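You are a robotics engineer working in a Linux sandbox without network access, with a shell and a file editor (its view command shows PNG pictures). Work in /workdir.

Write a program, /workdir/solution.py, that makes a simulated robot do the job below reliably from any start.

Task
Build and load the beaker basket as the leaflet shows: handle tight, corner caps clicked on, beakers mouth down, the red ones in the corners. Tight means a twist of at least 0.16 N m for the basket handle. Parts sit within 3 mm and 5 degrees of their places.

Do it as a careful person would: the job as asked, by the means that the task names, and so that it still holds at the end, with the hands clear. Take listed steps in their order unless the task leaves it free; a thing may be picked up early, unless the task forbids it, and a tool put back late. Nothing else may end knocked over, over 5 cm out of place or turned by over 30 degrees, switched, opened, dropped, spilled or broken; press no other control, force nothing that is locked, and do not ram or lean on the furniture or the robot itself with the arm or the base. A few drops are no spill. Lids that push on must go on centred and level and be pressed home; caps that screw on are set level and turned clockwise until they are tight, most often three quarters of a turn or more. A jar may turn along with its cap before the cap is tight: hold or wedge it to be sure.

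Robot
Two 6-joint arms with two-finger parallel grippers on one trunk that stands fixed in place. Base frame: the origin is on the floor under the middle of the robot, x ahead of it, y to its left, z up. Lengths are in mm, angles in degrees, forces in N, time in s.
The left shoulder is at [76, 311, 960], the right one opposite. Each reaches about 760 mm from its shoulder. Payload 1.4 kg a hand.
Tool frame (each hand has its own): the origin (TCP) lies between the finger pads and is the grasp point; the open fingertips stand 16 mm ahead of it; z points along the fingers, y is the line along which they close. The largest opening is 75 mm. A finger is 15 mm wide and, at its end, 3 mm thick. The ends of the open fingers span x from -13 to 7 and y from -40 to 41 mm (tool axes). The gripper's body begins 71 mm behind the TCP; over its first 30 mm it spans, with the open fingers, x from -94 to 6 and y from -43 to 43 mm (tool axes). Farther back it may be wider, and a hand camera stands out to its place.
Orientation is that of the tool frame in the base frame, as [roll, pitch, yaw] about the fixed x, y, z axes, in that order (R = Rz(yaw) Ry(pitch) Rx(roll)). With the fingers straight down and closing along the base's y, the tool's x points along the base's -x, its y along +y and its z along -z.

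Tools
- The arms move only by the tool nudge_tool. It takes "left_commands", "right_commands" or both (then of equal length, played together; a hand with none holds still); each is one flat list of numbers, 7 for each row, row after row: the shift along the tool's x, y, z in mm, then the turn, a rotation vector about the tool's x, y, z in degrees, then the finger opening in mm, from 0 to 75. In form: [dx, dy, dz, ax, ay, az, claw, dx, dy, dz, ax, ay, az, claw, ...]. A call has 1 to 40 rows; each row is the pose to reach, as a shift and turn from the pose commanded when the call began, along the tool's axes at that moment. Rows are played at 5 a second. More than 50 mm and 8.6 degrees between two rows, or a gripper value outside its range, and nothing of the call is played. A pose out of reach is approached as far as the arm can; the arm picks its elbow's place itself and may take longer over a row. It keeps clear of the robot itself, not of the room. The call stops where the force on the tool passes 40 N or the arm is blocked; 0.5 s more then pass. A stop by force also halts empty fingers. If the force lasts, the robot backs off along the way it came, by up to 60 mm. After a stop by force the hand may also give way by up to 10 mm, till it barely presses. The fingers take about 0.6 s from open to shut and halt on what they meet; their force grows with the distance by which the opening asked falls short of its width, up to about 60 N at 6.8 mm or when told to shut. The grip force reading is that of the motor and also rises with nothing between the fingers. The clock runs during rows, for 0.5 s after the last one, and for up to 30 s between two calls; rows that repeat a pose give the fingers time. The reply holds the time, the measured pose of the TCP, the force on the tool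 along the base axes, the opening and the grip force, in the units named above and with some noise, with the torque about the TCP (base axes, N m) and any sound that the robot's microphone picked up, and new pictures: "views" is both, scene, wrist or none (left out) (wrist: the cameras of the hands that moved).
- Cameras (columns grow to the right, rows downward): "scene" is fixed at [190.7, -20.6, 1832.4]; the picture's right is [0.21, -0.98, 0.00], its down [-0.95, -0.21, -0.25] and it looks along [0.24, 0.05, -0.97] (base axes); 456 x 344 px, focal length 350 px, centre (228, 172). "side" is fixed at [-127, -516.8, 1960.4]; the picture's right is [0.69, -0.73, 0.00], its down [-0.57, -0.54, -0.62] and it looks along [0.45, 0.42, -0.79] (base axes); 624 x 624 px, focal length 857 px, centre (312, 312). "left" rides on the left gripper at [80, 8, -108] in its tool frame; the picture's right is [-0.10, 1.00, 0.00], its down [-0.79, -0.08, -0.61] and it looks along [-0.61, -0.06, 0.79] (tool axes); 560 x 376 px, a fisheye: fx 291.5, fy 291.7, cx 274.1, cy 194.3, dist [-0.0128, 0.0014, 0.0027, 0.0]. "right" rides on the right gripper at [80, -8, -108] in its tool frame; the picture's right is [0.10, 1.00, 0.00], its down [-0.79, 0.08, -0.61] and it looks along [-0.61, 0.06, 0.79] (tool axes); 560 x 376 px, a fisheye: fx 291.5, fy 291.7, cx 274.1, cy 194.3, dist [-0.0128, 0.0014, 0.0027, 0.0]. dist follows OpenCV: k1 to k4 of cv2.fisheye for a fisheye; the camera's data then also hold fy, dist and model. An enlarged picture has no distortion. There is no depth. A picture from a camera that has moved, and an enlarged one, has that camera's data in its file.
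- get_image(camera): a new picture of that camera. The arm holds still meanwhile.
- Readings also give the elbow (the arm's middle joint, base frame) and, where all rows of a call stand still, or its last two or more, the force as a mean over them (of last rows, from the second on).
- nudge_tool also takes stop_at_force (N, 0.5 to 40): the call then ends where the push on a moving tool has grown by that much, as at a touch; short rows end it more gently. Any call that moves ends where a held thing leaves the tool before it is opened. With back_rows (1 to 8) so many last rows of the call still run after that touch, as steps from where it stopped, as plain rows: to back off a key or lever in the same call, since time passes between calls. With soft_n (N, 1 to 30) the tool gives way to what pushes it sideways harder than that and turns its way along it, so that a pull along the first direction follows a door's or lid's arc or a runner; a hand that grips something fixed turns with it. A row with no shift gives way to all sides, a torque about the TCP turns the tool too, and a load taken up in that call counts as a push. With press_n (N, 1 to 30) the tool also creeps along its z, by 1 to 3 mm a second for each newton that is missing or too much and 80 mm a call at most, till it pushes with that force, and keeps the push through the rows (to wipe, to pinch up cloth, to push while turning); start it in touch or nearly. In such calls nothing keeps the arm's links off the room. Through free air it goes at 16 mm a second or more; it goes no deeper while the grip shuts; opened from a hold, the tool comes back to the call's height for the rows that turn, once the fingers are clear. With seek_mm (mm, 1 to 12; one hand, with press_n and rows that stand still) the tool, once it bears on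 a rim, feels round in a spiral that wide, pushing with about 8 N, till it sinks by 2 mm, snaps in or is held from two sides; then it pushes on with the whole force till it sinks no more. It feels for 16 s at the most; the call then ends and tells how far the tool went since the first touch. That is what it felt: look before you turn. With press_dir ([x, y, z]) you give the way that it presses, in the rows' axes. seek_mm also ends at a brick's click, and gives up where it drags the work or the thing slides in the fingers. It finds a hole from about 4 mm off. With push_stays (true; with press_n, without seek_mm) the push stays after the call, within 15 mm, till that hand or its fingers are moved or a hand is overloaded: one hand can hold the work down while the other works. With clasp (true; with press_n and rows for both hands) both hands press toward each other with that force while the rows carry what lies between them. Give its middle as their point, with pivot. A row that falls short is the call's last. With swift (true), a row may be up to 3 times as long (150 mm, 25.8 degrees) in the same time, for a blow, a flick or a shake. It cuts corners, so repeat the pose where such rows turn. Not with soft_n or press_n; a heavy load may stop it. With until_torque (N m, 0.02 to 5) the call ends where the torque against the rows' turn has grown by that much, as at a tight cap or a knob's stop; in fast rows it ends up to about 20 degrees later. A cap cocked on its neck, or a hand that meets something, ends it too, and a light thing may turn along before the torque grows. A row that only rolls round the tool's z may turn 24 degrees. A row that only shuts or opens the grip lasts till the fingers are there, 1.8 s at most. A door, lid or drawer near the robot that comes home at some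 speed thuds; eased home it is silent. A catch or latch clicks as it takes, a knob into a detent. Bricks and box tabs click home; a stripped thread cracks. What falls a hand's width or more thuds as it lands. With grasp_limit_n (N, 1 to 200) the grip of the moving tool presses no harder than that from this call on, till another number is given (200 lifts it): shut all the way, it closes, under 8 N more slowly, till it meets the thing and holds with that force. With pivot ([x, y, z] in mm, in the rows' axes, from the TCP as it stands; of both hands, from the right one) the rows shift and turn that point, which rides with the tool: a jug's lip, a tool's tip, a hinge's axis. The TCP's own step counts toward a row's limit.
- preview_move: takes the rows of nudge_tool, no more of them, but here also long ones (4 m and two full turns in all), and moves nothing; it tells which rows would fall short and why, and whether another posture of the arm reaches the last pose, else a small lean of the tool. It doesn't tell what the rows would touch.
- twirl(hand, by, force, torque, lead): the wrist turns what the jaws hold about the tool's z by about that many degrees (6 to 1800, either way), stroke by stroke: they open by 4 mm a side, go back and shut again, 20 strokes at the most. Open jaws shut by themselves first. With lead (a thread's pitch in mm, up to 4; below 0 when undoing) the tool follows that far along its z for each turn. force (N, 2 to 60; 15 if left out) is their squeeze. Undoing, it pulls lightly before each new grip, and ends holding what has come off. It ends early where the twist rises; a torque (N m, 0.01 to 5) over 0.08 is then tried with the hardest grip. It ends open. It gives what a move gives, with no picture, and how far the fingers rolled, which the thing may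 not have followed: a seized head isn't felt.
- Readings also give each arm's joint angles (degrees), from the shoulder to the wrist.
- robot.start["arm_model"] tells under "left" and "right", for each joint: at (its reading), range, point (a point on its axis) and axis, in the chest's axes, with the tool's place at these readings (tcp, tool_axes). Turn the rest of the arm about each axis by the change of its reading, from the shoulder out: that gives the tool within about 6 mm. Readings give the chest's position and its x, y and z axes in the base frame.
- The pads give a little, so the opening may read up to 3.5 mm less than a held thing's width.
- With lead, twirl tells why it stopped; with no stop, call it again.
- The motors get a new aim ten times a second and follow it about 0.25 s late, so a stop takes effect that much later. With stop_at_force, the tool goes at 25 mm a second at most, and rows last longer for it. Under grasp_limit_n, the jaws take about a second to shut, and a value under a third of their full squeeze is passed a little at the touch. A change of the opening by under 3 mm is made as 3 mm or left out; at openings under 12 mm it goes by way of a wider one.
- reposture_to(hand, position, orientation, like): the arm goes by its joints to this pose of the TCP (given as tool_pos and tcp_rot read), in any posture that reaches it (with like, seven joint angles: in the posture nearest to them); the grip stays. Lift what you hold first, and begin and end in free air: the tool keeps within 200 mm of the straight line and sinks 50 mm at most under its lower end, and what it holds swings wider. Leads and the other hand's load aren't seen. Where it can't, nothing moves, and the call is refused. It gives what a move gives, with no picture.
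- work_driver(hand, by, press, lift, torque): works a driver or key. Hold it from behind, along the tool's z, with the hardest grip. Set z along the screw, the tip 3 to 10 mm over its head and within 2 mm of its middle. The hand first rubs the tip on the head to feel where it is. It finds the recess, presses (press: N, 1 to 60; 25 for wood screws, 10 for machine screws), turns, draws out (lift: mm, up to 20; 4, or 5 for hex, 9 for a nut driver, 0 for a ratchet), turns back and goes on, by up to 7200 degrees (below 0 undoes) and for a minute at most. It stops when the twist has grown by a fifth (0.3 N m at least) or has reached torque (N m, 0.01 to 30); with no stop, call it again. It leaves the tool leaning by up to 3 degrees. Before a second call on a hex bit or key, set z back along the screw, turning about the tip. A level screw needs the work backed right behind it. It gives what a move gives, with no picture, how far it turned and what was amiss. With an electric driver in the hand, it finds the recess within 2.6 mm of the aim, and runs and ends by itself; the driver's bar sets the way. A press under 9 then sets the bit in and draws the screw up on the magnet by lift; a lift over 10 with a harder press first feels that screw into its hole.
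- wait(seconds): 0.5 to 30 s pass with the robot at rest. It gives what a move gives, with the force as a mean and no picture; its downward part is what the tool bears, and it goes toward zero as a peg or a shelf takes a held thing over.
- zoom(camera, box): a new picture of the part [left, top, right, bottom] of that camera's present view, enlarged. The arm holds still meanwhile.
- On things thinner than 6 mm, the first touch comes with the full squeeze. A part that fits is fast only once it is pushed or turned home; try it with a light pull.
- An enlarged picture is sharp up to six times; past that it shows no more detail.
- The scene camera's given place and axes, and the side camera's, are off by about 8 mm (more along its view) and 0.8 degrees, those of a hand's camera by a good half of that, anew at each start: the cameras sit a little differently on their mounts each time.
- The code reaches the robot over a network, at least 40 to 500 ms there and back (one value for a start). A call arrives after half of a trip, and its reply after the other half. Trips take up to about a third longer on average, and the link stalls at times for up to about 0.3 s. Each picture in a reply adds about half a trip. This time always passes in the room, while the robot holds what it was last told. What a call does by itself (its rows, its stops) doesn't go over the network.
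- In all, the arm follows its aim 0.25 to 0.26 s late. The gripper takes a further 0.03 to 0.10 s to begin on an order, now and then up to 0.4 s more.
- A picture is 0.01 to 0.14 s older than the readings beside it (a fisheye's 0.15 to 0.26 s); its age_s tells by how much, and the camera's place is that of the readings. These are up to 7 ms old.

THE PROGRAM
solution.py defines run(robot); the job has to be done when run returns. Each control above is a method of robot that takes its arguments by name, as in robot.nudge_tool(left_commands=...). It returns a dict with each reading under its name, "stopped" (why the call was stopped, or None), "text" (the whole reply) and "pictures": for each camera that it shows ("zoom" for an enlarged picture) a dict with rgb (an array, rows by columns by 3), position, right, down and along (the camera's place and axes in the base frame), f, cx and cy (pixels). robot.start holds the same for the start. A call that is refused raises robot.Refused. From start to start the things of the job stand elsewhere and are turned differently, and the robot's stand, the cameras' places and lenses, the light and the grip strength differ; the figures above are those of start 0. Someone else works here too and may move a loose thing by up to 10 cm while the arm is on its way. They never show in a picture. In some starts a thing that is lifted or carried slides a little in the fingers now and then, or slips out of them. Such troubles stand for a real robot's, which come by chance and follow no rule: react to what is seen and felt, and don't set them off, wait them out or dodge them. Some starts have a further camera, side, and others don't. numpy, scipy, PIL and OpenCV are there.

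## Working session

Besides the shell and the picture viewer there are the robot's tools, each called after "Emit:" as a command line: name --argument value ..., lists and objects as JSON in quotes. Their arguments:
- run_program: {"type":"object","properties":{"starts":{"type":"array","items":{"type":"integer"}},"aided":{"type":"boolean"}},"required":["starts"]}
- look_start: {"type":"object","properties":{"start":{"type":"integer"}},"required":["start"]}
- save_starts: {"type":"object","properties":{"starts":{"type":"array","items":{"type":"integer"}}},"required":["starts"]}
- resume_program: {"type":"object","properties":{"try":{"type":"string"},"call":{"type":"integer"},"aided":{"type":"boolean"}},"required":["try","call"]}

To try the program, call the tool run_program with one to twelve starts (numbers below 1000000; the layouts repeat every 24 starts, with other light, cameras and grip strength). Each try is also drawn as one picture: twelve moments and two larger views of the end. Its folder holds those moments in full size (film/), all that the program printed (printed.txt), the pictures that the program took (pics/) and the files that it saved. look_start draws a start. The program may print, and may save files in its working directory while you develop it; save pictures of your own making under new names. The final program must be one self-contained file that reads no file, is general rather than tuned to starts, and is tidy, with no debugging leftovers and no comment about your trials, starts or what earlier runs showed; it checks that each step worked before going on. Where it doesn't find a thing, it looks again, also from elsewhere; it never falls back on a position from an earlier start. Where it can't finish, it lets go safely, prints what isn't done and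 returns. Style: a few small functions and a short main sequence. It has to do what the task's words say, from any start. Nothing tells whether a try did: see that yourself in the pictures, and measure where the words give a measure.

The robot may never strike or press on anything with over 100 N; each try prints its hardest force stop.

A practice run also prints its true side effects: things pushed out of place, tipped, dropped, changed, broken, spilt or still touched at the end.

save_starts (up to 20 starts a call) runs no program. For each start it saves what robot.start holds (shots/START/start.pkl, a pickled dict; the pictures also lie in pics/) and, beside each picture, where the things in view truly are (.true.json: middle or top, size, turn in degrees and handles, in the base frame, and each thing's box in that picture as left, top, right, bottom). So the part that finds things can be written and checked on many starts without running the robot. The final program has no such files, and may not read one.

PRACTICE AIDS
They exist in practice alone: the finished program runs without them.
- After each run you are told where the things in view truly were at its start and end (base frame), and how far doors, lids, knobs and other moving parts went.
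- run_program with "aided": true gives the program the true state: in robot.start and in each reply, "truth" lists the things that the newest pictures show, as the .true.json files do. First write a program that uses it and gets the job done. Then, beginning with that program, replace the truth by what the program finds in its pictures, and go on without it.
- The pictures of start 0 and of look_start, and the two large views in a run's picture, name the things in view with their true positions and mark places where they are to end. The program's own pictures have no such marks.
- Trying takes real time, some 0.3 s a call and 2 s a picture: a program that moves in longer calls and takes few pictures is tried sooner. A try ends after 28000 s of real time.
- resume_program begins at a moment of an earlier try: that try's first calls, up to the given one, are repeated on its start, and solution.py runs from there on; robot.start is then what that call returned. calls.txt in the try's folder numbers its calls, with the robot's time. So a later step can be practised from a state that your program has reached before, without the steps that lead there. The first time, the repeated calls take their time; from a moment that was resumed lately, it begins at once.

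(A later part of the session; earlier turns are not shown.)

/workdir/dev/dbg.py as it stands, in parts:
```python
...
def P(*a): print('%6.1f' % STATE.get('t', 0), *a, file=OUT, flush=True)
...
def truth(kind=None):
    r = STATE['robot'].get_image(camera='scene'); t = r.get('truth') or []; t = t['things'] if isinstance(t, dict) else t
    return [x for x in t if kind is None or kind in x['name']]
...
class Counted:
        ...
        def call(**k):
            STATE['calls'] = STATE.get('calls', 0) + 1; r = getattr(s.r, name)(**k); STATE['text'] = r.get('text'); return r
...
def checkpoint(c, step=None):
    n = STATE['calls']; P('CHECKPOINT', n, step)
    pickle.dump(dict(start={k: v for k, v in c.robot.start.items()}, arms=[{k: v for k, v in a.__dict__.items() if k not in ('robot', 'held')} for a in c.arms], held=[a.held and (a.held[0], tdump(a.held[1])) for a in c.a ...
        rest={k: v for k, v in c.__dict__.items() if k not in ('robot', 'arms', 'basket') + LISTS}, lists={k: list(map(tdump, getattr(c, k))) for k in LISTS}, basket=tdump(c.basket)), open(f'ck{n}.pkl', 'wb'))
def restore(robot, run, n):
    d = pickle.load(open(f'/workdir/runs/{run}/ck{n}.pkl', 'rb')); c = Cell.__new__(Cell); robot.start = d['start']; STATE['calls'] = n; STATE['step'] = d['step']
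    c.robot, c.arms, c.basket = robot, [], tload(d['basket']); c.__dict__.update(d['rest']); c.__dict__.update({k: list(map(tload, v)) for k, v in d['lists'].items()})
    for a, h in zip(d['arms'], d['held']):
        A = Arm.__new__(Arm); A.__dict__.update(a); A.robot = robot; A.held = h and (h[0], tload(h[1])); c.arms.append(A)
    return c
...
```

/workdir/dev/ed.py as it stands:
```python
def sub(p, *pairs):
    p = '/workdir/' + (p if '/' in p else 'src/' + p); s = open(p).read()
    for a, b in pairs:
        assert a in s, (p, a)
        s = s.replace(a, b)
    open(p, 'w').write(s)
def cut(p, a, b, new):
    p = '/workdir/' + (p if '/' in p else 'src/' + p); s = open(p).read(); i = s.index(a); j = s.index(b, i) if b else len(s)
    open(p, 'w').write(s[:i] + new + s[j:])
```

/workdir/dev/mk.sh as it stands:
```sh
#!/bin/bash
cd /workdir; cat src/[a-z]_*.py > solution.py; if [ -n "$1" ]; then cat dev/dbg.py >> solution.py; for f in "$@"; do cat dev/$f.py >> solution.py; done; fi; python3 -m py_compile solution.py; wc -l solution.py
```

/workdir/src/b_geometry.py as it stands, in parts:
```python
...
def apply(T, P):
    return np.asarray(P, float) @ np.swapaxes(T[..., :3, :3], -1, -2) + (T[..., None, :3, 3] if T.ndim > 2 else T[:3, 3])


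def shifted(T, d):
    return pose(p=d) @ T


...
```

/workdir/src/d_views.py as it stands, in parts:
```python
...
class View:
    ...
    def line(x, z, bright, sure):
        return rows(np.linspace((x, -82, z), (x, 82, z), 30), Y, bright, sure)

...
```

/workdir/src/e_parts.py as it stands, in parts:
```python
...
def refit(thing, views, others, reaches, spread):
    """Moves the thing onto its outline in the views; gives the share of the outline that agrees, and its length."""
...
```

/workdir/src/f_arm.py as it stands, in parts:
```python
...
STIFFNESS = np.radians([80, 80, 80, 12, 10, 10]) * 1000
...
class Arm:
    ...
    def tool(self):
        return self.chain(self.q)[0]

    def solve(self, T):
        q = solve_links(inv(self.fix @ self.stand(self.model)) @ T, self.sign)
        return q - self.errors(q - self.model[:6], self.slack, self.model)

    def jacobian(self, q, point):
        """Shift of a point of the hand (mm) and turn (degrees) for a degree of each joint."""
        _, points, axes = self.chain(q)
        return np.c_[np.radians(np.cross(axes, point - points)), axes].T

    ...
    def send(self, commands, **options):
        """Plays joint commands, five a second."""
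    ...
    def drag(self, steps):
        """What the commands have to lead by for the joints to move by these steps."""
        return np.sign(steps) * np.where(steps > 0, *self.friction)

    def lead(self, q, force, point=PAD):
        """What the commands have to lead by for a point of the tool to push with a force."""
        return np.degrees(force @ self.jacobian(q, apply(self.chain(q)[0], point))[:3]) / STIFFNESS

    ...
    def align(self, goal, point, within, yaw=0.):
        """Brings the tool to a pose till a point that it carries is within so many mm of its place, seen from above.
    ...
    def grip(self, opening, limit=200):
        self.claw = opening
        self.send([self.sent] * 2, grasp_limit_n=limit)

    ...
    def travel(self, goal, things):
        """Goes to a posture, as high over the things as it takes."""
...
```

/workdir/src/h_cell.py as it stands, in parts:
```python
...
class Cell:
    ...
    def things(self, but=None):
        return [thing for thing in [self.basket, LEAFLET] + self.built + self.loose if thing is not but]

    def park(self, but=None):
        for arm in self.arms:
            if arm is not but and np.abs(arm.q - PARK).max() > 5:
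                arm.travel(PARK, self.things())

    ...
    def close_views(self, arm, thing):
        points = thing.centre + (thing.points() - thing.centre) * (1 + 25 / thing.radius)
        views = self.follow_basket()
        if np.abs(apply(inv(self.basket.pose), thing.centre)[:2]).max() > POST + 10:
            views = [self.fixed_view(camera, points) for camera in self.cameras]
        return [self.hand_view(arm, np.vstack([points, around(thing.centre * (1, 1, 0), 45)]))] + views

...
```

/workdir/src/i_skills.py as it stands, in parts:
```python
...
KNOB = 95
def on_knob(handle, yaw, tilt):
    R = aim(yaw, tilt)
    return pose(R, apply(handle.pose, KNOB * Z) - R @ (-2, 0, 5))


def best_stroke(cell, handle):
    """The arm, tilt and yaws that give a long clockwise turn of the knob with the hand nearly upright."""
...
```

Emit:
run_program --starts '[0,3,1]' --aided true

```text
start 0: the program ran to its end; ended at 456 s after 295 calls; force stops 0; side effects: none; picture: runs/017_start0/film.png
truly, at the start (base frame, mm): divider middle [560.0, -112.0, 772.0], turned 0.0 degrees; divider middle [565.0, -136.0, 772.0], turned 0.0 degrees; divider middle [560.0, -184.0, 772.0], turned 0.0 degrees; divider middle [560.0, -220.0, 772.0], turned 0.0 degrees; juice beaker middle [352.0, 212.0, 778.0], turned 92.0 degrees; juice beaker middle [381.0, 286.0, 778.0], turned 64.0 degrees; juice beaker middle [442.0, 205.0, 778.0], turned 89.0 degrees; juice beaker middle [475.0, 317.0, 778.0], turned 94.0 degrees; juice beaker middle [554.0, 222.0, 778.0], turned 85.0 degrees; juice beaker middle [551.0, 296.0, 778.0], turned 74.0 degrees; juice beaker middle [630.0, 217.0, 778.0], turned 91.0 degrees; juice beaker middle [660.0, 318.0, 778.0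], turned 67.0 degrees; basket handle middle [421.0, -138.0, 757.0], turned -106.0 degrees; corner cap middle [344.0, -27.0, 751.0], turned -106.0 degrees; corner cap middle [325.0, -73.0, 751.0], turned 58.0 degrees; corner cap middle [355.0, 28.0, 751.0], turned 86.0 degrees
truly, at the end (base frame, mm): divider middle [491.0, 8.0, 774.0], turned -1.0 degrees; divider middle [492.0, 71.0, 774.0], turned -1.0 degrees; divider middle [461.0, 39.0, 774.0], turned 90.0 degrees; divider middle [523.0, 39.0, 774.0], turned 89.0 degrees; juice beaker middle [352.0, 212.0, 778.0], turned 92.0 degrees; juice beaker middle [381.0, 286.0, 778.0], turned 64.0 degrees; juice beaker middle [442.0, 205.0, 778.0], turned 89.0 degrees; juice beaker middle [475.0, 317.0, 778.0], turned 94.0 degrees; juice beaker middle [554.0, 222.0, 778.0], turned 85.0 degrees; juice beaker middle [551.0, 296.0, 778.0], turned 74.0 degrees; juice beaker middle [630.0, 217.0, 778.0], turned 91.0 degrees; juice beaker middle [660.0, 318.0, 778.0], turned 67.0 degrees; basket handle middle [491.0, 40.0, 808.0], turned 62.0 degrees; corner cap middle [344.0, -27.0, 751.0], turned -106.0 degrees; corner cap middle [325.0, -73.0, 751.0], turned 58.0 degrees; corner cap middle [367.0, 100.0, 751.0], turned 92.0 degrees
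solution.py", line 1393, in run
    fill(cell, place)
    ~~~~^^^^^^^^^^^^^
  File "solution.py", line 1408, in <lambda>
    new = lambda *a, **k: f(old, *a, **k)
                          ~^^^^^^^^^^^^^^
  File "solution.py", line 1494, in _
    checkpoint(c, c.places.index(place)); old(c, place)
                                          ~~~^^^^^^^^^^
  File "solution.py", line 1375, in fill
    take(cell, move)
    ~~~~^^^^^^^^^^^^
  File "solution.py", line 1162, in take
    raise Trouble(f'the {NAMES[thing.kind]} is not where it was')
<run_path>.Trouble: the corner cap is not where it was

start 3: the program ran to its end; ended at 482 s after 287 calls; force stops 0; side effects: basket cap2 is still touched; picture: runs/017_start3/film.png
truly, at the start (base frame, mm): divider middle [509.0, -183.0, 765.0], turned -2.0 degrees; divider middle [510.0, -248.0, 772.0], turned 0.0 degrees; divider middle [510.0, -284.0, 772.0], turned 0.0 degrees; divider middle [509.0, -330.0, 772.0], turned 0.0 degrees; juice beaker middle [334.0, 120.0, 778.0], turned 81.0 degrees; juice beaker middle [321.0, 227.0, 778.0], turned 70.0 degrees; juice beaker middle [422.0, 102.0, 778.0], turned 92.0 degrees; juice beaker middle [426.0, 214.0, 778.0], turned 96.0 degrees; juice beaker middle [498.0, 113.0, 778.0], turned 90.0 degrees; juice beaker middle [504.0, 184.0, 778.0], turned 98.0 degrees; juice beaker middle [570.0, 91.0, 778.0], turned 90.0 degrees; juice beaker middle [578.0, 200.0, 778.0], turned 93.0 degrees; basket handle middle [272.0, -164.0, 756.0], turned 171.0 degrees; corner cap middle [289.0, -71.0, 751.0], turned -40.0 degrees; corner cap middle [357.0, -325.0, 751.0], turned -26.0 degrees; corner cap middle [298.0, 29.0, 751.0], turned 8.0 degrees
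truly, at the end (base frame, mm): divider middle [445.0, -91.0, 774.0], turned 0.0 degrees; divider middle [445.0, -29.0, 774.0], turned 0.0 degrees; divider middle [414.0, -60.0, 774.0], turned 90.0 degrees; divider middle [476.0, -61.0, 774.0], turned 90.0 degrees; juice beaker middle [334.0, 120.0, 778.0], turned 81.0 degrees; juice beaker middle [321.0, 227.0, 778.0], turned 70.0 degrees; juice beaker middle [422.0, 102.0, 778.0], turned 92.0 degrees; juice beaker middle [426.0, 214.0, 778.0], turned 96.0 degrees; juice beaker middle [498.0, 113.0, 778.0], turned 90.0 degrees; juice beaker middle [504.0, 184.0, 778.0], turned 98.0 degrees; juice beaker middle [570.0, 91.0, 778.0], turned 90.0 degrees; juice beaker middle [578.0, 200.0, 778.0], turned 93.0 degrees; basket handle middle [445.0, -60.0, 808.0], turned -178.0 degrees; corner cap middle [289.0, -71.0, 751.0], turned -40.0 degrees; corner cap middle [357.0, -325.0, 751.0], turned -26.0 degrees; corner cap middle [545.0, -160.0, 802.0], turned -51.0 degrees
 + self.lead(self.q, side, point) for side in sweep]]))
    ~~~~~~~~~^^^^^^^^^^^^^^^^^^^^^^^^^^^^^^^^^^^^^^^^^^^^^^^^^^^^^^^^^^^^^^^^^^^^^^^^^^^^^^^^^^^^^^^^^^^^^^
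  File "solution.py", line 1408, in <lambda>
    new = lambda *a, **k: f(old, *a, **k)
                          ~^^^^^^^^^^^^^^
  File "solution.py", line 1422, in _
    try: old(s, c, **k)
         ~~~^^^^^^^^^^^
  File "solution.py", line 730, in send
    raise Trouble(reply['stopped'] or 'a pose was out of reach')
<run_path>.Trouble: stopped in row 12 (right hand): the arm was blocked; the commanded pose is now the measured one

start 1: the program ran to its end; ended at 378 s after 225 calls; force stops 0; side effects: none; picture: runs/017_start1/film.png
truly, at the start (base frame, mm): divider middle [560.0, -112.0, 772.0], turned 0.0 degrees; divider middle [560.0, -148.0, 772.0], turned 0.0 degrees; divider middle [560.0, -184.0, 772.0], turned 0.0 degrees; divider middle [560.0, -220.0, 772.0], turned 0.0 degrees; juice beaker middle [347.0, 198.0, 778.0], turned 104.0 degrees; juice beaker middle [386.0, 317.0, 778.0], turned 106.0 degrees; juice beaker middle [476.0, 212.0, 778.0], turned 101.0 degrees; juice beaker middle [476.0, 302.0, 778.0], turned 99.0 degrees; juice beaker middle [560.0, 222.0, 778.0], turned 88.0 degrees; juice beaker middle [545.0, 292.0, 778.0], turned 90.0 degrees; juice beaker middle [647.0, 198.0, 778.0], turned 82.0 degrees; juice beaker middle [672.0, 306.0, 778.0], turned 105.0 degrees; basket handle middle [346.0, 16.0, 757.0], turned -47.0 degrees; corner cap middle [321.0, -75.0, 751.0], turned -103.0 degrees; corner cap middle [428.0, -118.0, 751.0], turned 170.0 degrees; corner cap middle [445.0, -249.0, 751.0], turned -101.0 degrees
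truly, at the end (base frame, mm): divider middle [494.0, 8.0, 774.0], turned 0.0 degrees; divider middle [494.0, 70.0, 774.0], turned 0.0 degrees; divider middle [464.0, 39.0, 774.0], turned 90.0 degrees; divider middle [526.0, 39.0, 774.0], turned 90.0 degrees; juice beaker middle [347.0, 198.0, 778.0], turned 104.0 degrees; juice beaker middle [386.0, 317.0, 778.0], turned 106.0 degrees; juice beaker middle [476.0, 212.0, 778.0], turned 101.0 degrees; juice beaker middle [476.0, 302.0, 778.0], turned 99.0 degrees; juice beaker middle [560.0, 222.0, 778.0], turned 88.0 degrees; juice beaker middle [545.0, 292.0, 778.0], turned 90.0 degrees; juice beaker middle [647.0, 198.0, 778.0], turned 82.0 degrees; juice beaker middle [672.0, 306.0, 778.0], turned 105.0 degrees; basket handle middle [346.0, 16.0, 757.0], turned -47.0 degrees; corner cap middle [321.0, -75.0, 751.0], turned -103.0 degrees; corner cap middle [428.0, -118.0, 751.0], turned 170.0 degrees; corner cap middle [445.0, -249.0, 751.0], turned -101.0 degrees
le "solution.py", line 1393, in run
    fill(cell, place)
    ~~~~^^^^^^^^^^^^^
  File "solution.py", line 1408, in <lambda>
    new = lambda *a, **k: f(old, *a, **k)
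                          ~^^^^^^^^^^^^^^
  File "solution.py", line 1494, in _
    checkpoint(c, c.places.index(place)); old(c, place)
                                          ~~~^^^^^^^^^^
  File "solution.py", line 1375, in fill
    take(cell, move)
    ~~~~^^^^^^^^^^^^
  File "solution.py", line 1162, in take
    raise Trouble(f'the {NAMES[thing.kind]} is not where it was')
<run_path>.Trouble: the handle is not where it was
```

```bash
cd /workdir
sed -n '/CHECKPOINT [0-9]* 4/,$p' runs/017_start3/out.txt | grep -v "learn\|KEY\|File\|\^\^" | cut -c1-220 | head -90
```

```text
 333.7 CHECKPOINT 199 4
 333.7 PLAN black [-0.54  0.24 10.  ]  left from [-173.89 -105.04   13.8 ] tilt -55 cost 6.3 at [ 0.  0. 95.] rooms [ 8.92 25.  ] open 51.0 q [ 56.  44.  95.  17.  61. -47.] [  62.   54.   80.   33.  141. -102.]
 350.3   refit black [78, 79, 80] 0.84 187 at [-173.76 -104.71   14.48] moved [ 0.13  0.32  0.69  0.48 -0.01 -0.02]
 354.8   line [-159.95  -63.03   38.58] err [-1.07  1.97 -2.3   0.45  0.02 -0.09] 
 356.5   align 2 calls [ -0.46  -1.24 -21.37] -> [-0.16  0.09  1.8  -0.03  0.08 -0.36]
 358.5   line [-160.49  -62.13   13.47] err [-1.62  2.87 -3.4   0.33  0.21 -0.09] 
 360.3   align 1 calls [ 1.61 -2.85  3.42] -> [ 0.59 -1.2   2.2  -0.   -0.2  -0.45]
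 362.1   grip (0, 45) 30.0 43.8
 364.6   line [-195.41 -150.41   67.49] err [-2.92  3.3  -5.96  0.55  0.35 -0.05] 
 372.2   refit black [81, 82, 83] 0.62 249 at [ -2.61   1.72 122.99] moved [ 0.55  0.68 -1.13 -0.33 -0.43  0.01]
 372.2   refit black [81, 82, 83] 0.57 249 at [ -2.91   1.78 125.56] moved [ 0.24  0.75  1.45 -0.24 -0.34  0.  ]
 377.3   align 2 calls [ 2.75 -1.15 -2.5 ] -> [ 0.42  0.34  2.97  0.47 -0.31 -0.11]
 377.3   refit black [84, 85, 86] 0.66 246 at [ -0.98   0.22 117.04] moved [ 0.12  0.15 -0.74 -0.02 -0.07  0.01]
 377.3   refit black [84, 85, 86] 0.60 252 at [ -1.22   0.01 121.83] moved [-0.1  -0.06  4.05  0.09  0.3   0.  ]
 381.2   line [-3.28  1.44 26.02] err [-2.79  1.21 -3.95  0.2   0.62 -0.08] 
 386.6   align 4 calls [  0.64   0.42 -34.54] -> [ 0.85  0.01  2.81  0.13 -0.34  0.09]
 386.6   refit black [87, 88, 89] 0.66 240 at [-1.25  0.67 79.5 ] moved [-0.13  0.01  0.42  0.08 -0.08  0.01]
 386.6   refit black [87, 88, 89] 0.65 252 at [-1.32  0.42 83.62] moved [-0.18 -0.25  4.54  0.04  0.28  0.01]
 390.1   line [-0.85  0.41 13.05] err [-0.32  0.17  1.05 -0.14 -0.12  0.13] 
 390.1   refit black [90, 91, 92] 0.61 231 at [-0.79  0.46 67.04] moved [ 0.42  0.1   0.53  0.09 -0.5   0.01]
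 390.1   refit black [90, 91, 92] 0.63 241 at [-0.81  0.41 70.26] moved [ 0.39  0.05  3.75  0.05 -0.22  0.  ]
 393.4   grip (41,) 41.2 0.1
 395.6   line [  1.05  -0.33 152.62] err [ 0.41 -0.42 -3.8   0.06 -0.01 -0.01] 
 395.6   refit black [93, 94, 95] 0.72 253 at [-0.77  0.28 66.13] moved [ 0.02 -0.17 -0.91  0.17  0.23  0.11]
 395.6   TRUE basket handle [ 0.  0. 66.] yaw -176.0 tilt 0
 395.6 CHECKPOINT 238 tighten
 395.6 STROKE right 10 [ 85 -40]
 412.2   refit black [96, 97, 98] 0.60 187 at [-0.76  0.28 65.35] moved [ 0.01 -0.01 -0.78 -0.71  0.29  0.  ]
 416.0   line [ -1.06  -0.1  103.9 ] err [-0.18 -0.53  0.17 -0.07 -0.05 -0.25] 
 416.0   align 1 calls [ -0.27   0.72 -38.18] -> [ 0.18  0.52 -0.17  0.07  0.05  0.25]
 418.0   grip (0, 45) 30.6 44.2
 419.7 STOP right stopped in row 5 (right hand): the torque grew by the amount asked; the commanded pose is now the measured one [-0.5, -0.5, 2.3] [0.2, -0.19, -0.03]
 419.7 TEXT stopped in row 5 (right hand): the torque grew by the amount asked; the commanded pose is now the measured one
 420.7 stroke yaw 82.8 pad [ -0.68  -0.75 103.64] F [-1.4  0.2  0.7] [ 0.08 -0.17 -0.03] 30.6 
 420.7 [([445.0, -60.0, 808.0], -178.0, 0), ([445.0, -91.0, 774.0], 0.0, 0)]
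 422.9   grip (55,) 54.6 0.0
 424.9   line [ -0.69  -0.27 144.04] err [ 0.08  0.37  0.4   0.09 -0.12  0.06] 
 424.9 CHECKPOINT 251 5
 424.9 PLAN green [ 99.61 -99.61  50.  ]  right from [-147.91   89.13    8.13] tilt 25 cost 3.4 at [ 0.   0.  12.5] rooms [12.99  7.5 ] open 40.0 q [ 55.  34. 114.   8.  97.  13.] [ 19.  50.  73.  40. 106.  35.]
 431.9   refit green [99, 100, 101] 0.82 134 at [-147.38   89.17    9.92] moved [ 0.53  0.04  1.79 -0.   -0.03 -0.05]
 436.4   line [-148.57   86.8    34.85] err [-1.19 -2.38 -2.05 -0.27  0.24  0.06] 
 438.2   align 2 calls [ -1.97  -2.71 -22.23] -> [ 0.01  0.22  1.49 -0.32 -0.07 -0.11]
 440.2   line [-148.67   86.16   11.7 ] err [-1.29 -3.01 -1.2  -0.21  0.31 -0.04] 
 442.0   align 1 calls [1.28 3.01 1.22] -> [ 0.63  0.17  0.3  -0.43 -0.12 -0.14]
 443.4   grip (0, 50) 18.4 54.7
 446.0   line [-147.02   89.6    63.4 ] err [ 0.28  0.53  0.98 -0.03 -0.15  0.18] 
 451.8   refit green [102, 103, 104] 0.79 108 at [ 103.93 -102.73   90.8 ] moved [ 2.73 -0.2  -0.55  0.09  0.25  0.01]
 451.8   refit green [102, 103, 104] 0.80 97 at [ 104.27 -103.23   90.46] moved [ 3.04 -0.68 -1.02  0.91  2.44  0.02]
 455.3   line [  98.84 -101.03   63.71] err [-0.78 -1.41 -1.3   0.12  0.17 -0.3 ] 
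 457.1   align 2 calls [ -4.32   3.1  -16.3 ] -> [ 0.35  0.55  1.42 -0.31 -0.13 -0.04]
 457.1   refit green [105, 106, 107] 0.75 108 at [ 98.66 -98.82  72.72] moved [-0.2   0.12 -0.16  0.16  0.53  0.  ]
 457.1   refit green [105, 106, 107] 0.78 107 at [ 98.6  -98.81  72.75] moved [-0.26  0.13 -0.12  1.09  3.15  0.02]
 465.9   align 4 calls [ 1.06 -0.88  1.78] -> [-0.64 -0.19  1.07 -0.16 -0.18  0.02]
 465.9   refit green [108, 109, 110] 0.82 106 at [100.42 -99.59  73.2 ] moved [ 0.11 -0.15 -0.12  0.16  0.49  0.  ]
 465.9   refit green [108, 109, 110] 0.81 106 at [100.43 -99.59  73.24] moved [ 0.11 -0.15 -0.09  0.85  2.42  0.01]
 469.6   line [100.21 -99.82  55.21] err [ 0.59 -0.21  1.21  0.2  -0.07 -0.02] 
 475.5   push [-0. -0. -2.] [100.21 -99.82  55.21] -> [100.26 -99.76  50.84] F [-0.6 -0.5  2.9] 
 475.5   refit green [111, 112, 113] 0.81 101 at [100.38 -99.37  60.65] moved [-0.21  0.08  0.2   0.08  0.28  0.  ]
 475.5   refit green [111, 112, 113] 0.82 101 at [100.31 -99.34  60.69] moved [-0.27  0.11  0.25  0.54  1.58  0.  ]
 480.9 STOP right stopped in row 12 (right hand): the arm was blocked; the commanded pose is now the measured one [-1.0, -0.4, 6.8] [0.03, -0.01, -0.04]
 480.9 TEXT heard: snap
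 480.9 TEXT stops so far: 1
 480.9 TEXT stopped in row 12 (right hand): the arm was blocked; the commanded pose is now the measured one
 481.9 TEXT stops so far: 1
 481.9 Traceback (most recent call last):
    try: main(robot)
    def main(robot): job(robot)
    fill(cell, place)
    new = lambda *a, **k: f(old, *a, **k)
    checkpoint(c, c.places.index(place)); old(c, place)
    (SETTERS[place.kind] if move.place is place else set_down)(cell, move)
    if height(move) < 8 and 'click' in arm.push(-28 * Z, PAD):
    new = lambda *a, **k: f(old, *a, **k)
    w = where(s); r = old(s, force, *a, **k); P('  push', force, w, '->', where(s), 'F', LOG[-2]['F'][:3], r); return r
    self.send(self.q + np.vstack([ramp * lead, [lead + self.lead(self.q, side, point) for side in sweep]]))
    new = lambda *a, **k: f(old, *a, **k)
    try: old(s, c, **k)
    raise Trouble(reply['stopped'] or 'a pose was out of reach')
<run_path>.Trouble: stopped in row 12 (right hand): the arm was blocked; the commanded pose is now the measured one

 481.9 cpu 40.014270068
```

```bash
cd /workdir && sed -n '/CHECKPOINT [0-9]* tighten/,$p' runs/017_start0/out.txt | grep -v "learn\|KEY\|File\|\^\^" | cut -c1-220 | head -24; grep "seek\|PLAN\|refit black" runs/017_start1/out.txt | cut -c1-420 | tail -8
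```

```text
 416.5 CHECKPOINT 274 tighten
 416.5 STROKE left 25 [ 30 -90]
 424.3   refit black [113, 114, 115] 0.68 204 at [-3.8  -2.03 66.55] moved [-0.98 -1.17 -0.7   0.7   0.58 -0.  ]
 427.2   line [ -0.87  -1.65 106.62] err [ 1.69 -0.29  1.63 -0.15 -0.26 -0.26] 
 430.4   align 3 calls [  1.84  -0.76 -36.67] -> [-0.27  0.48 -1.39  0.06  0.08 -0.07]
 432.4   grip (0, 45) 30.4 41.1
 436.2 STOP left stopped in row 14 (left hand): the torque grew by the amount asked; the commanded pose is now the measured one [-2.5, 1.5, 0.1] [0.28, 0.07, -0.09]
 436.2 TEXT stopped in row 14 (left hand): the torque grew by the amount asked; the commanded pose is now the measured one
 437.0 stroke yaw 12.8 pad [ -3.25  -1.67 106.66] F [0.  0.3 0.1] [0.19 0.05 0.08] 30.4 
 437.0 [([492.0, 40.0, 808.0], 62.0, 0), ([492.0, 8.0, 774.0], -1.0, 0)]
 438.4   grip (55,) 54.6 0.1
 440.1   line [ -4.23  -0.53 144.  ] err [-0.94  0.9  -2.63  0.31  0.3   0.06] 
 440.1 CHECKPOINT 288 5
 440.1 PLAN green [  96.57 -101.82   50.  ]  right from [-140.32  -11.69    9.74] tilt 40 cost 4.9 at [ 0.   0.  12.5] rooms [13.01  6.98] open 40.0 q [ 48.  34. 124. -19.  88.  -3.] [ 29.  56.  67.  24. 113.  30.]
 455.7   BASKET [-3.58 -0.37 -0.48]
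 455.7   refit green [116, 117, 118] 0.00 59 at [-140.32  -11.69    9.74] moved [ 0.  0.  0. -0.  0. -0.]
 455.7 Traceback (most recent call last):
    try: main(robot)
    def main(robot): job(robot)
    fill(cell, place)
    new = lambda *a, **k: f(old, *a, **k)
    checkpoint(c, c.places.index(place)); old(c, place)
    take(cell, move)
    raise Trouble(f'the {NAMES[thing.kind]} is not where it was')
 121.5 seek False [0, 1, 2, 3, 4, 5] [('red', -18, 172, 38), ('red', 177, 266, 39), ('red', -148, 158, 39), ('red', 51, 252, 38), ('blu', 154, 157, 38), ('blu', -108, 278, 39), ('blu', -18, 263, 39), ('blu', 64, 180, 39), ('yel', 66, -188, 33), ('yel', 66, -153, 32), ('tea', 67, -261, 33), ('tea', 67, -226, 30), ('gre', -140, -230, 10), ('gre', -49, -290, 10), ('gre', -67, -159, 9), ('gre', -175, -115, 9), ('bla', -2
 121.5 PLAN yellow [ 0. 31.  6.]  right from [  65.74 -188.41   32.71] tilt 40 cost 4.4 at [ 0.  0. 42.] rooms [12.91 23.05] open 24.0 q [ 19.  45.  92.   8. 102.  17.] [ 45.  60.  62.  31. 116.  40.]
 197.1 PLAN yellow [ -0.57 -31.     6.  ]  right from [  65.65 -152.59   31.54] tilt 30 cost 3.0 at [ 0.  0. 42.] rooms [12.9  23.34] open 24.0 q [ 22.  54.  72.  30. 100.  21.] [ 37.  55.  67.  37. 107.  36.]
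 249.0 PLAN teal [30.37  0.06  6.  ]  right from [  66.9  -260.94   32.96] tilt 50 cost 8.7 at [ 0.  0. 42.] rooms [12.87  4.23] open 24.0 q [ 11.  40. 111. -16.  98.   9.] [ 26.  65.  55.  36.  45. -51.]
 303.9 PLAN teal [-31.75  -0.5    6.  ]  right from [  66.6  -225.58   29.53] tilt 30 cost 4.1 at [ 0.  0. 42.] rooms [12.31 12.31] open 24.0 q [14. 49. 81. 25. 96. 14.] [ 34.  58.  61.  46.  65. -49.]
 358.6 PLAN black [-154.15   -0.42   12.79] RELAY left from [-248.81  344.73   14.25] tilt -95 cost 3.9 at [ 0.  0. 95.] rooms [12.96 15.12] open 51.0 q [ -18.    7.  158.   11.   98. -110.] [ 41.  35. 111.  35.  96. -48.]
 376.3   refit black [84, 85, 86] 0.32 204 at [-250.54  347.15   13.17] moved [-1.73  2.41 -1.1  -0.37 -0.    0.11]
```

```bash
cd /workdir
cat > dev/x5.py <<'E'
def twist(arm, q, point):
    J = arm.jacobian(arm.q, point); A = np.c_[np.degrees(J[:3].T), J[3:].T * 1000]
    tau = STIFFNESS * (q - arm.q); s = STIFFNESS * np.array([.12, .6, .6, .35, .25, .25]); p = np.array([4, 4, 4, .25, .25, 2])
    return np.linalg.solve(A.T / s ** 2 @ A + np.diag(p ** -2.), A.T @ (tau / s ** 2))
def main(robot):
    c = restore(robot, '017_start3', 238); handle = c.built[-1]
    arm, tilt, yaws = best_stroke(c, handle); c.park(but=arm); arm.claw = 55
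    arm.travel(arm.solve(shifted(on_knob(handle, yaws[0], tilt), 40 * Z)), c.things()); press = 0; last = 0; n = 0
    for stroke in range(12):
        refit(handle, c.close_views(arm, handle), c.things(handle), (5, 3, 2), [3, 3, 2, 3, 3, 1])
        arm.align(on_knob(handle, yaws[0], tilt), apply(handle.pose, KNOB * Z), 1.); arm.grip(0, 45); checkpoint(c)
        for y in yaws[2::2]:
            g = arm.solve(on_knob(handle, y, tilt)); d = arm.drag(g - arm.q) + arm.lead(g, -press * Z)
            arm.send(np.linspace(arm.q, g, 5)[[1, 2, 3, 4, 4]] + d)
            h, b = truth('handle')[0], truth('divider')[0]; R = arm.tool[:3, :3]
            P('yaw', y, '%.1f' % np.degrees(np.arctan2(-R[0, 1], R[1, 1])), 'T', np.array(arm.reply['right_ft_torque']), 'Fz', arm.reply['right_ft_force'][2], 'est', twist(arm, g, apply(handle.pose, KNOB * Z)), 'true', h['centre'], h['yaw'], b['centre'], b['yaw'], 'press', press, arm.sounds)
            if abs(b['yaw'] - last) > 4:
                last = b['yaw']; press += 5
                if press > 16: return
        arm.send([arm.q]); arm.grip(55); arm.line(on_knob(handle, yaws[::-1], tilt))
E
dev/mk.sh x5
```

```text
1528 solution.py
```

Emit:
resume_program --try "017_start3" --call 238 --aided true

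```text
start 3: the program ran to its end; ended at 860 s after 416 calls; force stops 0; side effects: basket handle is still touched; picture: runs/018_start3/film.png
truly, at the start (base frame, mm): divider middle [509.0, -183.0, 765.0], turned -2.0 degrees; divider middle [510.0, -248.0, 772.0], turned 0.0 degrees; divider middle [510.0, -284.0, 772.0], turned 0.0 degrees; divider middle [509.0, -330.0, 772.0], turned 0.0 degrees; juice beaker middle [334.0, 120.0, 778.0], turned 81.0 degrees; juice beaker middle [321.0, 227.0, 778.0], turned 70.0 degrees; juice beaker middle [422.0, 102.0, 778.0], turned 92.0 degrees; juice beaker middle [426.0, 214.0, 778.0], turned 96.0 degrees; juice beaker middle [498.0, 113.0, 778.0], turned 90.0 degrees; juice beaker middle [504.0, 184.0, 778.0], turned 98.0 degrees; juice beaker middle [570.0, 91.0, 778.0], turned 90.0 degrees; juice beaker middle [578.0, 200.0, 778.0], turned 93.0 degrees; basket handle middle [272.0, -164.0, 756.0], turned 171.0 degrees; corner cap middle [289.0, -71.0, 751.0], turned -40.0 degrees; corner cap middle [357.0, -325.0, 751.0], turned -26.0 degrees; corner cap middle [298.0, 29.0, 751.0], turned 8.0 degrees
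truly, at the end (base frame, mm): divider middle [423.0, -80.0, 774.0], turned -30.0 degrees; divider middle [453.0, -25.0, 774.0], turned -30.0 degrees; divider middle [412.0, -37.0, 774.0], turned 60.0 degrees; divider middle [465.0, -68.0, 774.0], turned 60.0 degrees; juice beaker middle [334.0, 120.0, 778.0], turned 81.0 degrees; juice beaker middle [321.0, 227.0, 778.0], turned 70.0 degrees; juice beaker middle [427.0, 104.0, 778.0], turned 96.0 degrees; juice beaker middle [426.0, 214.0, 778.0], turned 96.0 degrees; juice beaker middle [498.0, 113.0, 778.0], turned 90.0 degrees; juice beaker middle [504.0, 184.0, 778.0], turned 98.0 degrees; juice beaker middle [570.0, 91.0, 778.0], turned 90.0 degrees; juice beaker middle [578.0, 200.0, 778.0], turned 93.0 degrees; basket handle middle [438.0, -52.0, 805.0], turned 154.0 degrees; corner cap middle [289.0, -71.0, 751.0], turned -40.0 degrees; corner cap middle [357.0, -325.0, 751.0], turned -26.0 degrees; corner cap middle [298.0, 29.0, 751.0], turned 8.0 degrees
```

```bash
cd /workdir; grep -v "learn\|KEY\|File\|\^\^\|refit\|line" runs/018_start3/out.txt | cut -c1-200 | sed 's/\.0,/,/g; s/  */ /g' | tail -60
```

```text
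 690.7 grip (55,) 55.2 0.1
 702.1 align 1 calls [-2.36 0.6 -1.83] -> [-0.69 0.06 -1.64 -0.52 -0.67 -0.16]
 704.3 grip (0, 45) 30.4 43.8
 704.3 CHECKPOINT 509 None
 706.1 yaw 75 75.4 T [-0.03 0.49 0.02] Fz 4.2 est [-0.1 0.2 -0.38 -0.06 -0.03 -0.07] true [443, -58, 806.0] 177.0 [439, -89, 774.0] -6.0 press 5 
 709.0 yaw 65 64.8 T [-0.02 0.38 0.05] Fz 10.9 est [-0.69 0.76 0.04 -0.16 -0.09 -0. ] true [443, -58, 806.0] 167.0 [439, -89, 774.0] -6.0 press 5 
 711.7 yaw 55 55.3 T [0.38 0.53 0.04] Fz 4.7 est [-0.12 -0.17 -0.07 0.02 0.02 -0.05] true [443, -58, 806.0] 158.0 [439, -89, 774.0] -6.0 press 5 
 714.3 yaw 45 45.2 T [0.05 0.14 0.03] Fz 7.9 est [-0.61 0.56 0.05 -0.08 -0.04 -0.06] true [443, -58, 806.0] 148.0 [439, -89, 774.0] -6.0 press 5 
 717.0 yaw 35 35.1 T [0.1 0.03 0.05] Fz 7.7 est [-0.67 0.73 0.04 -0.11 -0.06 -0.06] true [443, -58, 806.0] 138.0 [439, -89, 774.0] -6.0 press 5 
 719.6 yaw 25 25.5 T [0.36 0.27 0. ] Fz 4.7 est [-0.19 -0.03 -0.17 0.05 0.04 -0.09] true [443, -58, 806.0] 128.0 [439, -89, 774.0] -6.0 press 5 
 722.2 yaw 15 14.9 T [ 0.31 -0.15 0.03] Fz 4.4 est [-0.37 0.93 -0.31 -0.04 -0.1 -0.02] true [443, -58, 806.0] 118.0 [439, -89, 774.0] -6.0 press 5 
 724.9 yaw 5 5.4 T [0.33 0.4 0.05] Fz 5.6 est [-0.05 0.13 -0.21 0.08 0.03 -0.06] true [442, -58, 806.0] 108.0 [439, -89, 774.0] -6.0 press 5 
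 727.5 yaw -5 -4.9 T [-0.1 0.24 0.05] Fz 6.1 est [-0.97 1.26 -0.18 -0.16 -0.08 -0.09] true [442, -58, 806.0] 98.0 [439, -89, 774.0] -6.0 press 5 
 730.1 yaw -15 -14.7 T [ 0.67 -0.11 0.07] Fz 5.8 est [ 0.14 -0.03 -0.18 0.13 0.05 -0.04] true [442, -57, 806.0] 88.0 [438, -89, 774.0] -7.0 press 5 
 732.8 yaw -25 -25.2 T [ 0.1 -0.01 0. ] Fz 5.1 est [-0.36 0.92 -0.36 -0.04 -0.04 -0. ] true [442, -57, 806.0] 78.0 [438, -89, 774.0] -7.0 press 5 
 735.4 yaw -35 -34.7 T [0.21 0.2 0.06] Fz 5.4 est [-0.08 0.21 -0.16 0.08 0.06 -0.07] true [442, -57, 806.0] 68.0 [438, -89, 774.0] -7.0 press 5 
 738.6 grip (55,) 55.2 0.0
 746.9 BASKET [-3.04 2.63 -6.82]
 750.2 align 1 calls [-1.87 0.92 -1.46] -> [-0.02 0.58 -1.44 -0.01 -0.52 -0.13]
 752.0 grip (0, 45) 30.4 43.8
 752.0 CHECKPOINT 553 None
 753.8 yaw 75 75.1 T [-0.07 0.58 0.03] Fz 6.1 est [-0.44 0.93 -0.32 -0.17 -0.09 -0.05] true [442, -57, 806.0] 58.0 [438, -89, 774.0] -7.0 press 5 
 756.5 yaw 65 65.3 T [0.31 0.18 0.08] Fz 4.4 est [ 0.44 -0.12 -0.34 0.1 0.01 -0.06] true [442, -57, 805.0] 48.0 [438, -88, 774.0] -7.0 press 5 
 759.2 yaw 55 54.9 T [-0.05 0.33 0.03] Fz 7.0 est [-0.3 0.77 -0.31 -0.1 -0.07 -0.02] true [442, -57, 805.0] 38.0 [438, -88, 774.0] -7.0 press 5 
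 761.9 yaw 45 45.2 T [0.01 0.15 0.08] Fz 8.2 est [-0.2 0.71 -0.18 -0.07 -0.07 -0.06] true [442, -57, 805.0] 28.0 [438, -88, 774.0] -7.0 press 5 
 764.5 yaw 35 35.2 T [0.04 0.09 0.08] Fz 2.7 est [-0.21 0.65 -0.33 -0.06 -0.05 -0.06] true [442, -57, 805.0] 18.0 [438, -88, 774.0] -7.0 press 5 
 767.1 yaw 25 24.9 T [0.15 0.12 0.05] Fz 5.2 est [-0.25 0.64 -0.28 -0.07 -0.06 -0. ] true [442, -57, 805.0] 8.0 [438, -88, 774.0] -7.0 press 5 
 769.7 yaw 15 15.0 T [ 0.19 -0.08 0.07] Fz 5.9 est [-0.23 0.7 -0.3 -0.07 -0.05 -0.02] true [442, -57, 805.0] -1.0 [438, -88, 774.0] -7.0 press 5 
 772.4 yaw 5 5.4 T [0.41 0.1 0.03] Fz 10.9 est [ 0.28 -0.23 -0.06 0.11 0.06 -0.04] true [442, -57, 805.0] -11.0 [438, -88, 774.0] -7.0 press 5 
 775.0 yaw -5 -4.9 T [-0.04 0.23 0.04] Fz 6.0 est [-0.56 0.61 -0.08 -0.09 -0. -0.06] true [442, -57, 805.0] -21.0 [438, -88, 774.0] -7.0 press 5 
 777.6 yaw -15 -14.4 T [ 0.55 -0.25 0.06] Fz 5.3 est [ 0.28 -0.02 -0.15 0.09 0.01 -0.09] true [442, -57, 805.0] -31.0 [438, -88, 774.0] -7.0 press 5 
 780.2 yaw -25 -24.9 T [-0.1 0.28 0.06] Fz 6.0 est [-0.43 0.72 -0.19 -0.08 -0.02 -0.05] true [442, -57, 805.0] -41.0 [438, -88, 774.0] -7.0 press 5 
 782.9 yaw -35 -34.6 T [ 0.51 -0.32 0.06] Fz 5.2 est [ 0.46 -0.3 -0.2 0.15 0.04 -0.03] true [442, -56, 805.0] -51.0 [438, -88, 774.0] -7.0 press 5 
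 786.1 grip (55,) 55.2 0.0
 794.4 BASKET [-3.33 3.42 -7.09]
 799.7 align 2 calls [0.43 2. 1.62] -> [-0.24 -0.32 2.96 -0.22 0.07 -0.18]
 801.5 grip (0, 45) 30.0 44.1
 801.5 CHECKPOINT 598 None
 803.3 yaw 75 75.2 T [-0.04 0. 0.06] Fz 1.0 est [-0.6 0.19 0.96 -0.1 -0.03 -0.03] true [442, -55, 805.0] -61.0 [436, -86, 774.0] -11.0 press 5 
 805.9 yaw 65 65.3 T [0. 0.06 0.05] Fz 3.2 est [-0.47 0.03 1.16 -0.04 -0.01 -0.05] true [442, -55, 805.0] -71.0 [436, -86, 774.0] -11.0 press 10 
 808.6 yaw 55 55.3 T [ 0.04 -0.16 0.09] Fz 2.0 est [-0.52 0.18 1.09 -0.06 -0.04 -0.05] true [442, -55, 805.0] -81.0 [436, -86, 774.0] -11.0 press 10 
 811.3 yaw 45 45.2 T [ 0.02 -0.08 0.07] Fz 2.5 est [-0.64 0.33 1.15 -0.09 -0.05 -0.06] true [442, -55, 805.0] -91.0 [436, -86, 774.0] -11.0 press 10 
 814.0 yaw 35 35.3 T [ 0.15 -0.02 0.06] Fz 2.7 est [-0.45 0.18 1.04 -0.03 -0.02 -0.06] true [442, -55, 805.0] -101.0 [436, -86, 774.0] -11.0 press 10 
 816.6 yaw 25 25.0 T [ 0.07 -0.03 0.05] Fz 3.3 est [-0.46 0.23 1.09 -0.03 -0.03 -0.01] true [442, -55, 805.0] -111.0 [436, -86, 774.0] -11.0 press 10 
 819.2 yaw 15 15.1 T [ 0.2 -0.05 0.05] Fz 2.7 est [-0.49 0.31 1.05 -0.03 -0.03 -0.03] true [442, -55, 805.0] -121.0 [436, -86, 774.0] -11.0 press 10 
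 821.9 yaw 5 4.8 T [ 0.15 -0.07 0.05] Fz 2.4 est [-0.52 0.41 1.04 -0.04 -0.03 -0.01] true [442, -55, 805.0] -131.0 [436, -86, 774.0] -11.0 press 10 
 824.6 yaw -5 -5.0 T [ 0.19 -0.09 0.08] Fz 2.1 est [-0.47 0.36 1.08 -0.01 -0.02 -0.03] true [442, -55, 805.0] -141.0 [436, -86, 774.0] -11.0 press 10 
 827.3 yaw -15 -15.2 T [ 0.16 -0.12 0.06] Fz 2.4 est [-0.55 0.59 1.05 -0.05 -0.05 -0.01] true [442, -55, 805.0] -151.0 [436, -86, 774.0] -11.0 press 10 
 830.0 yaw -25 -24.5 T [ 0.59 -0.16 0.06] Fz 4.1 est [-0.06 -0.31 1.16 0.11 0.06 -0.09] true [442, -55, 805.0] -160.0 [436, -86, 774.0] -11.0 press 10 
 832.6 yaw -35 -34.4 T [ 0.45 -0.27 0.17] Fz 2.7 est [-0.62 0.66 1.02 -0.06 -0.04 -0.14] true [442, -55, 805.0] -170.0 [436, -86, 774.0] -11.0 press 10 
 835.9 grip (55,) 55.0 0.1
 844.0 BASKET [ -3.49 5.03 -10.79]
 847.3 align 1 calls [-2.35 2.35 0.19] -> [-0.84 0.14 0.27 -0.66 -0.71 0.03]
 849.5 grip (0, 45) 30.0 43.1
 849.5 CHECKPOINT 642 None
 851.3 yaw 75 76.6 T [0.27 0.51 0.3 ] Fz 10.2 est [-0.67 0.66 0.55 -0.21 -0.08 -0.28] true [442, -55, 805.0] -178.0 [436, -86, 774.0] -11.0 press 10 
 854.0 yaw 65 67.1 T [0.32 0.05 0.49] Fz 11.5 est [-0.69 1.43 0.3 -0.21 -0.18 -0.39] true [442, -55, 805.0] 173.0 [436, -86, 774.0] -11.0 press 10 
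 856.6 yaw 55 59.4 T [0.16 0.11 0.73] Fz 10.0 est [ 0.23 -0.01 0.33 0.01 0.02 -0.69] true [438, -52, 805.0] 165.0 [428, -82, 774.0] -18.0 press 10 
 859.2 yaw 45 47.8 T [ 0. -0.09 0.51] Fz 8.9 est [-0.24 0.35 0.48 -0.05 -0.03 -0.44] true [438, -52, 805.0] 154.0 [423, -80, 774.0] -30.0 press 15 
 859.2 cpu 7.274993468
```

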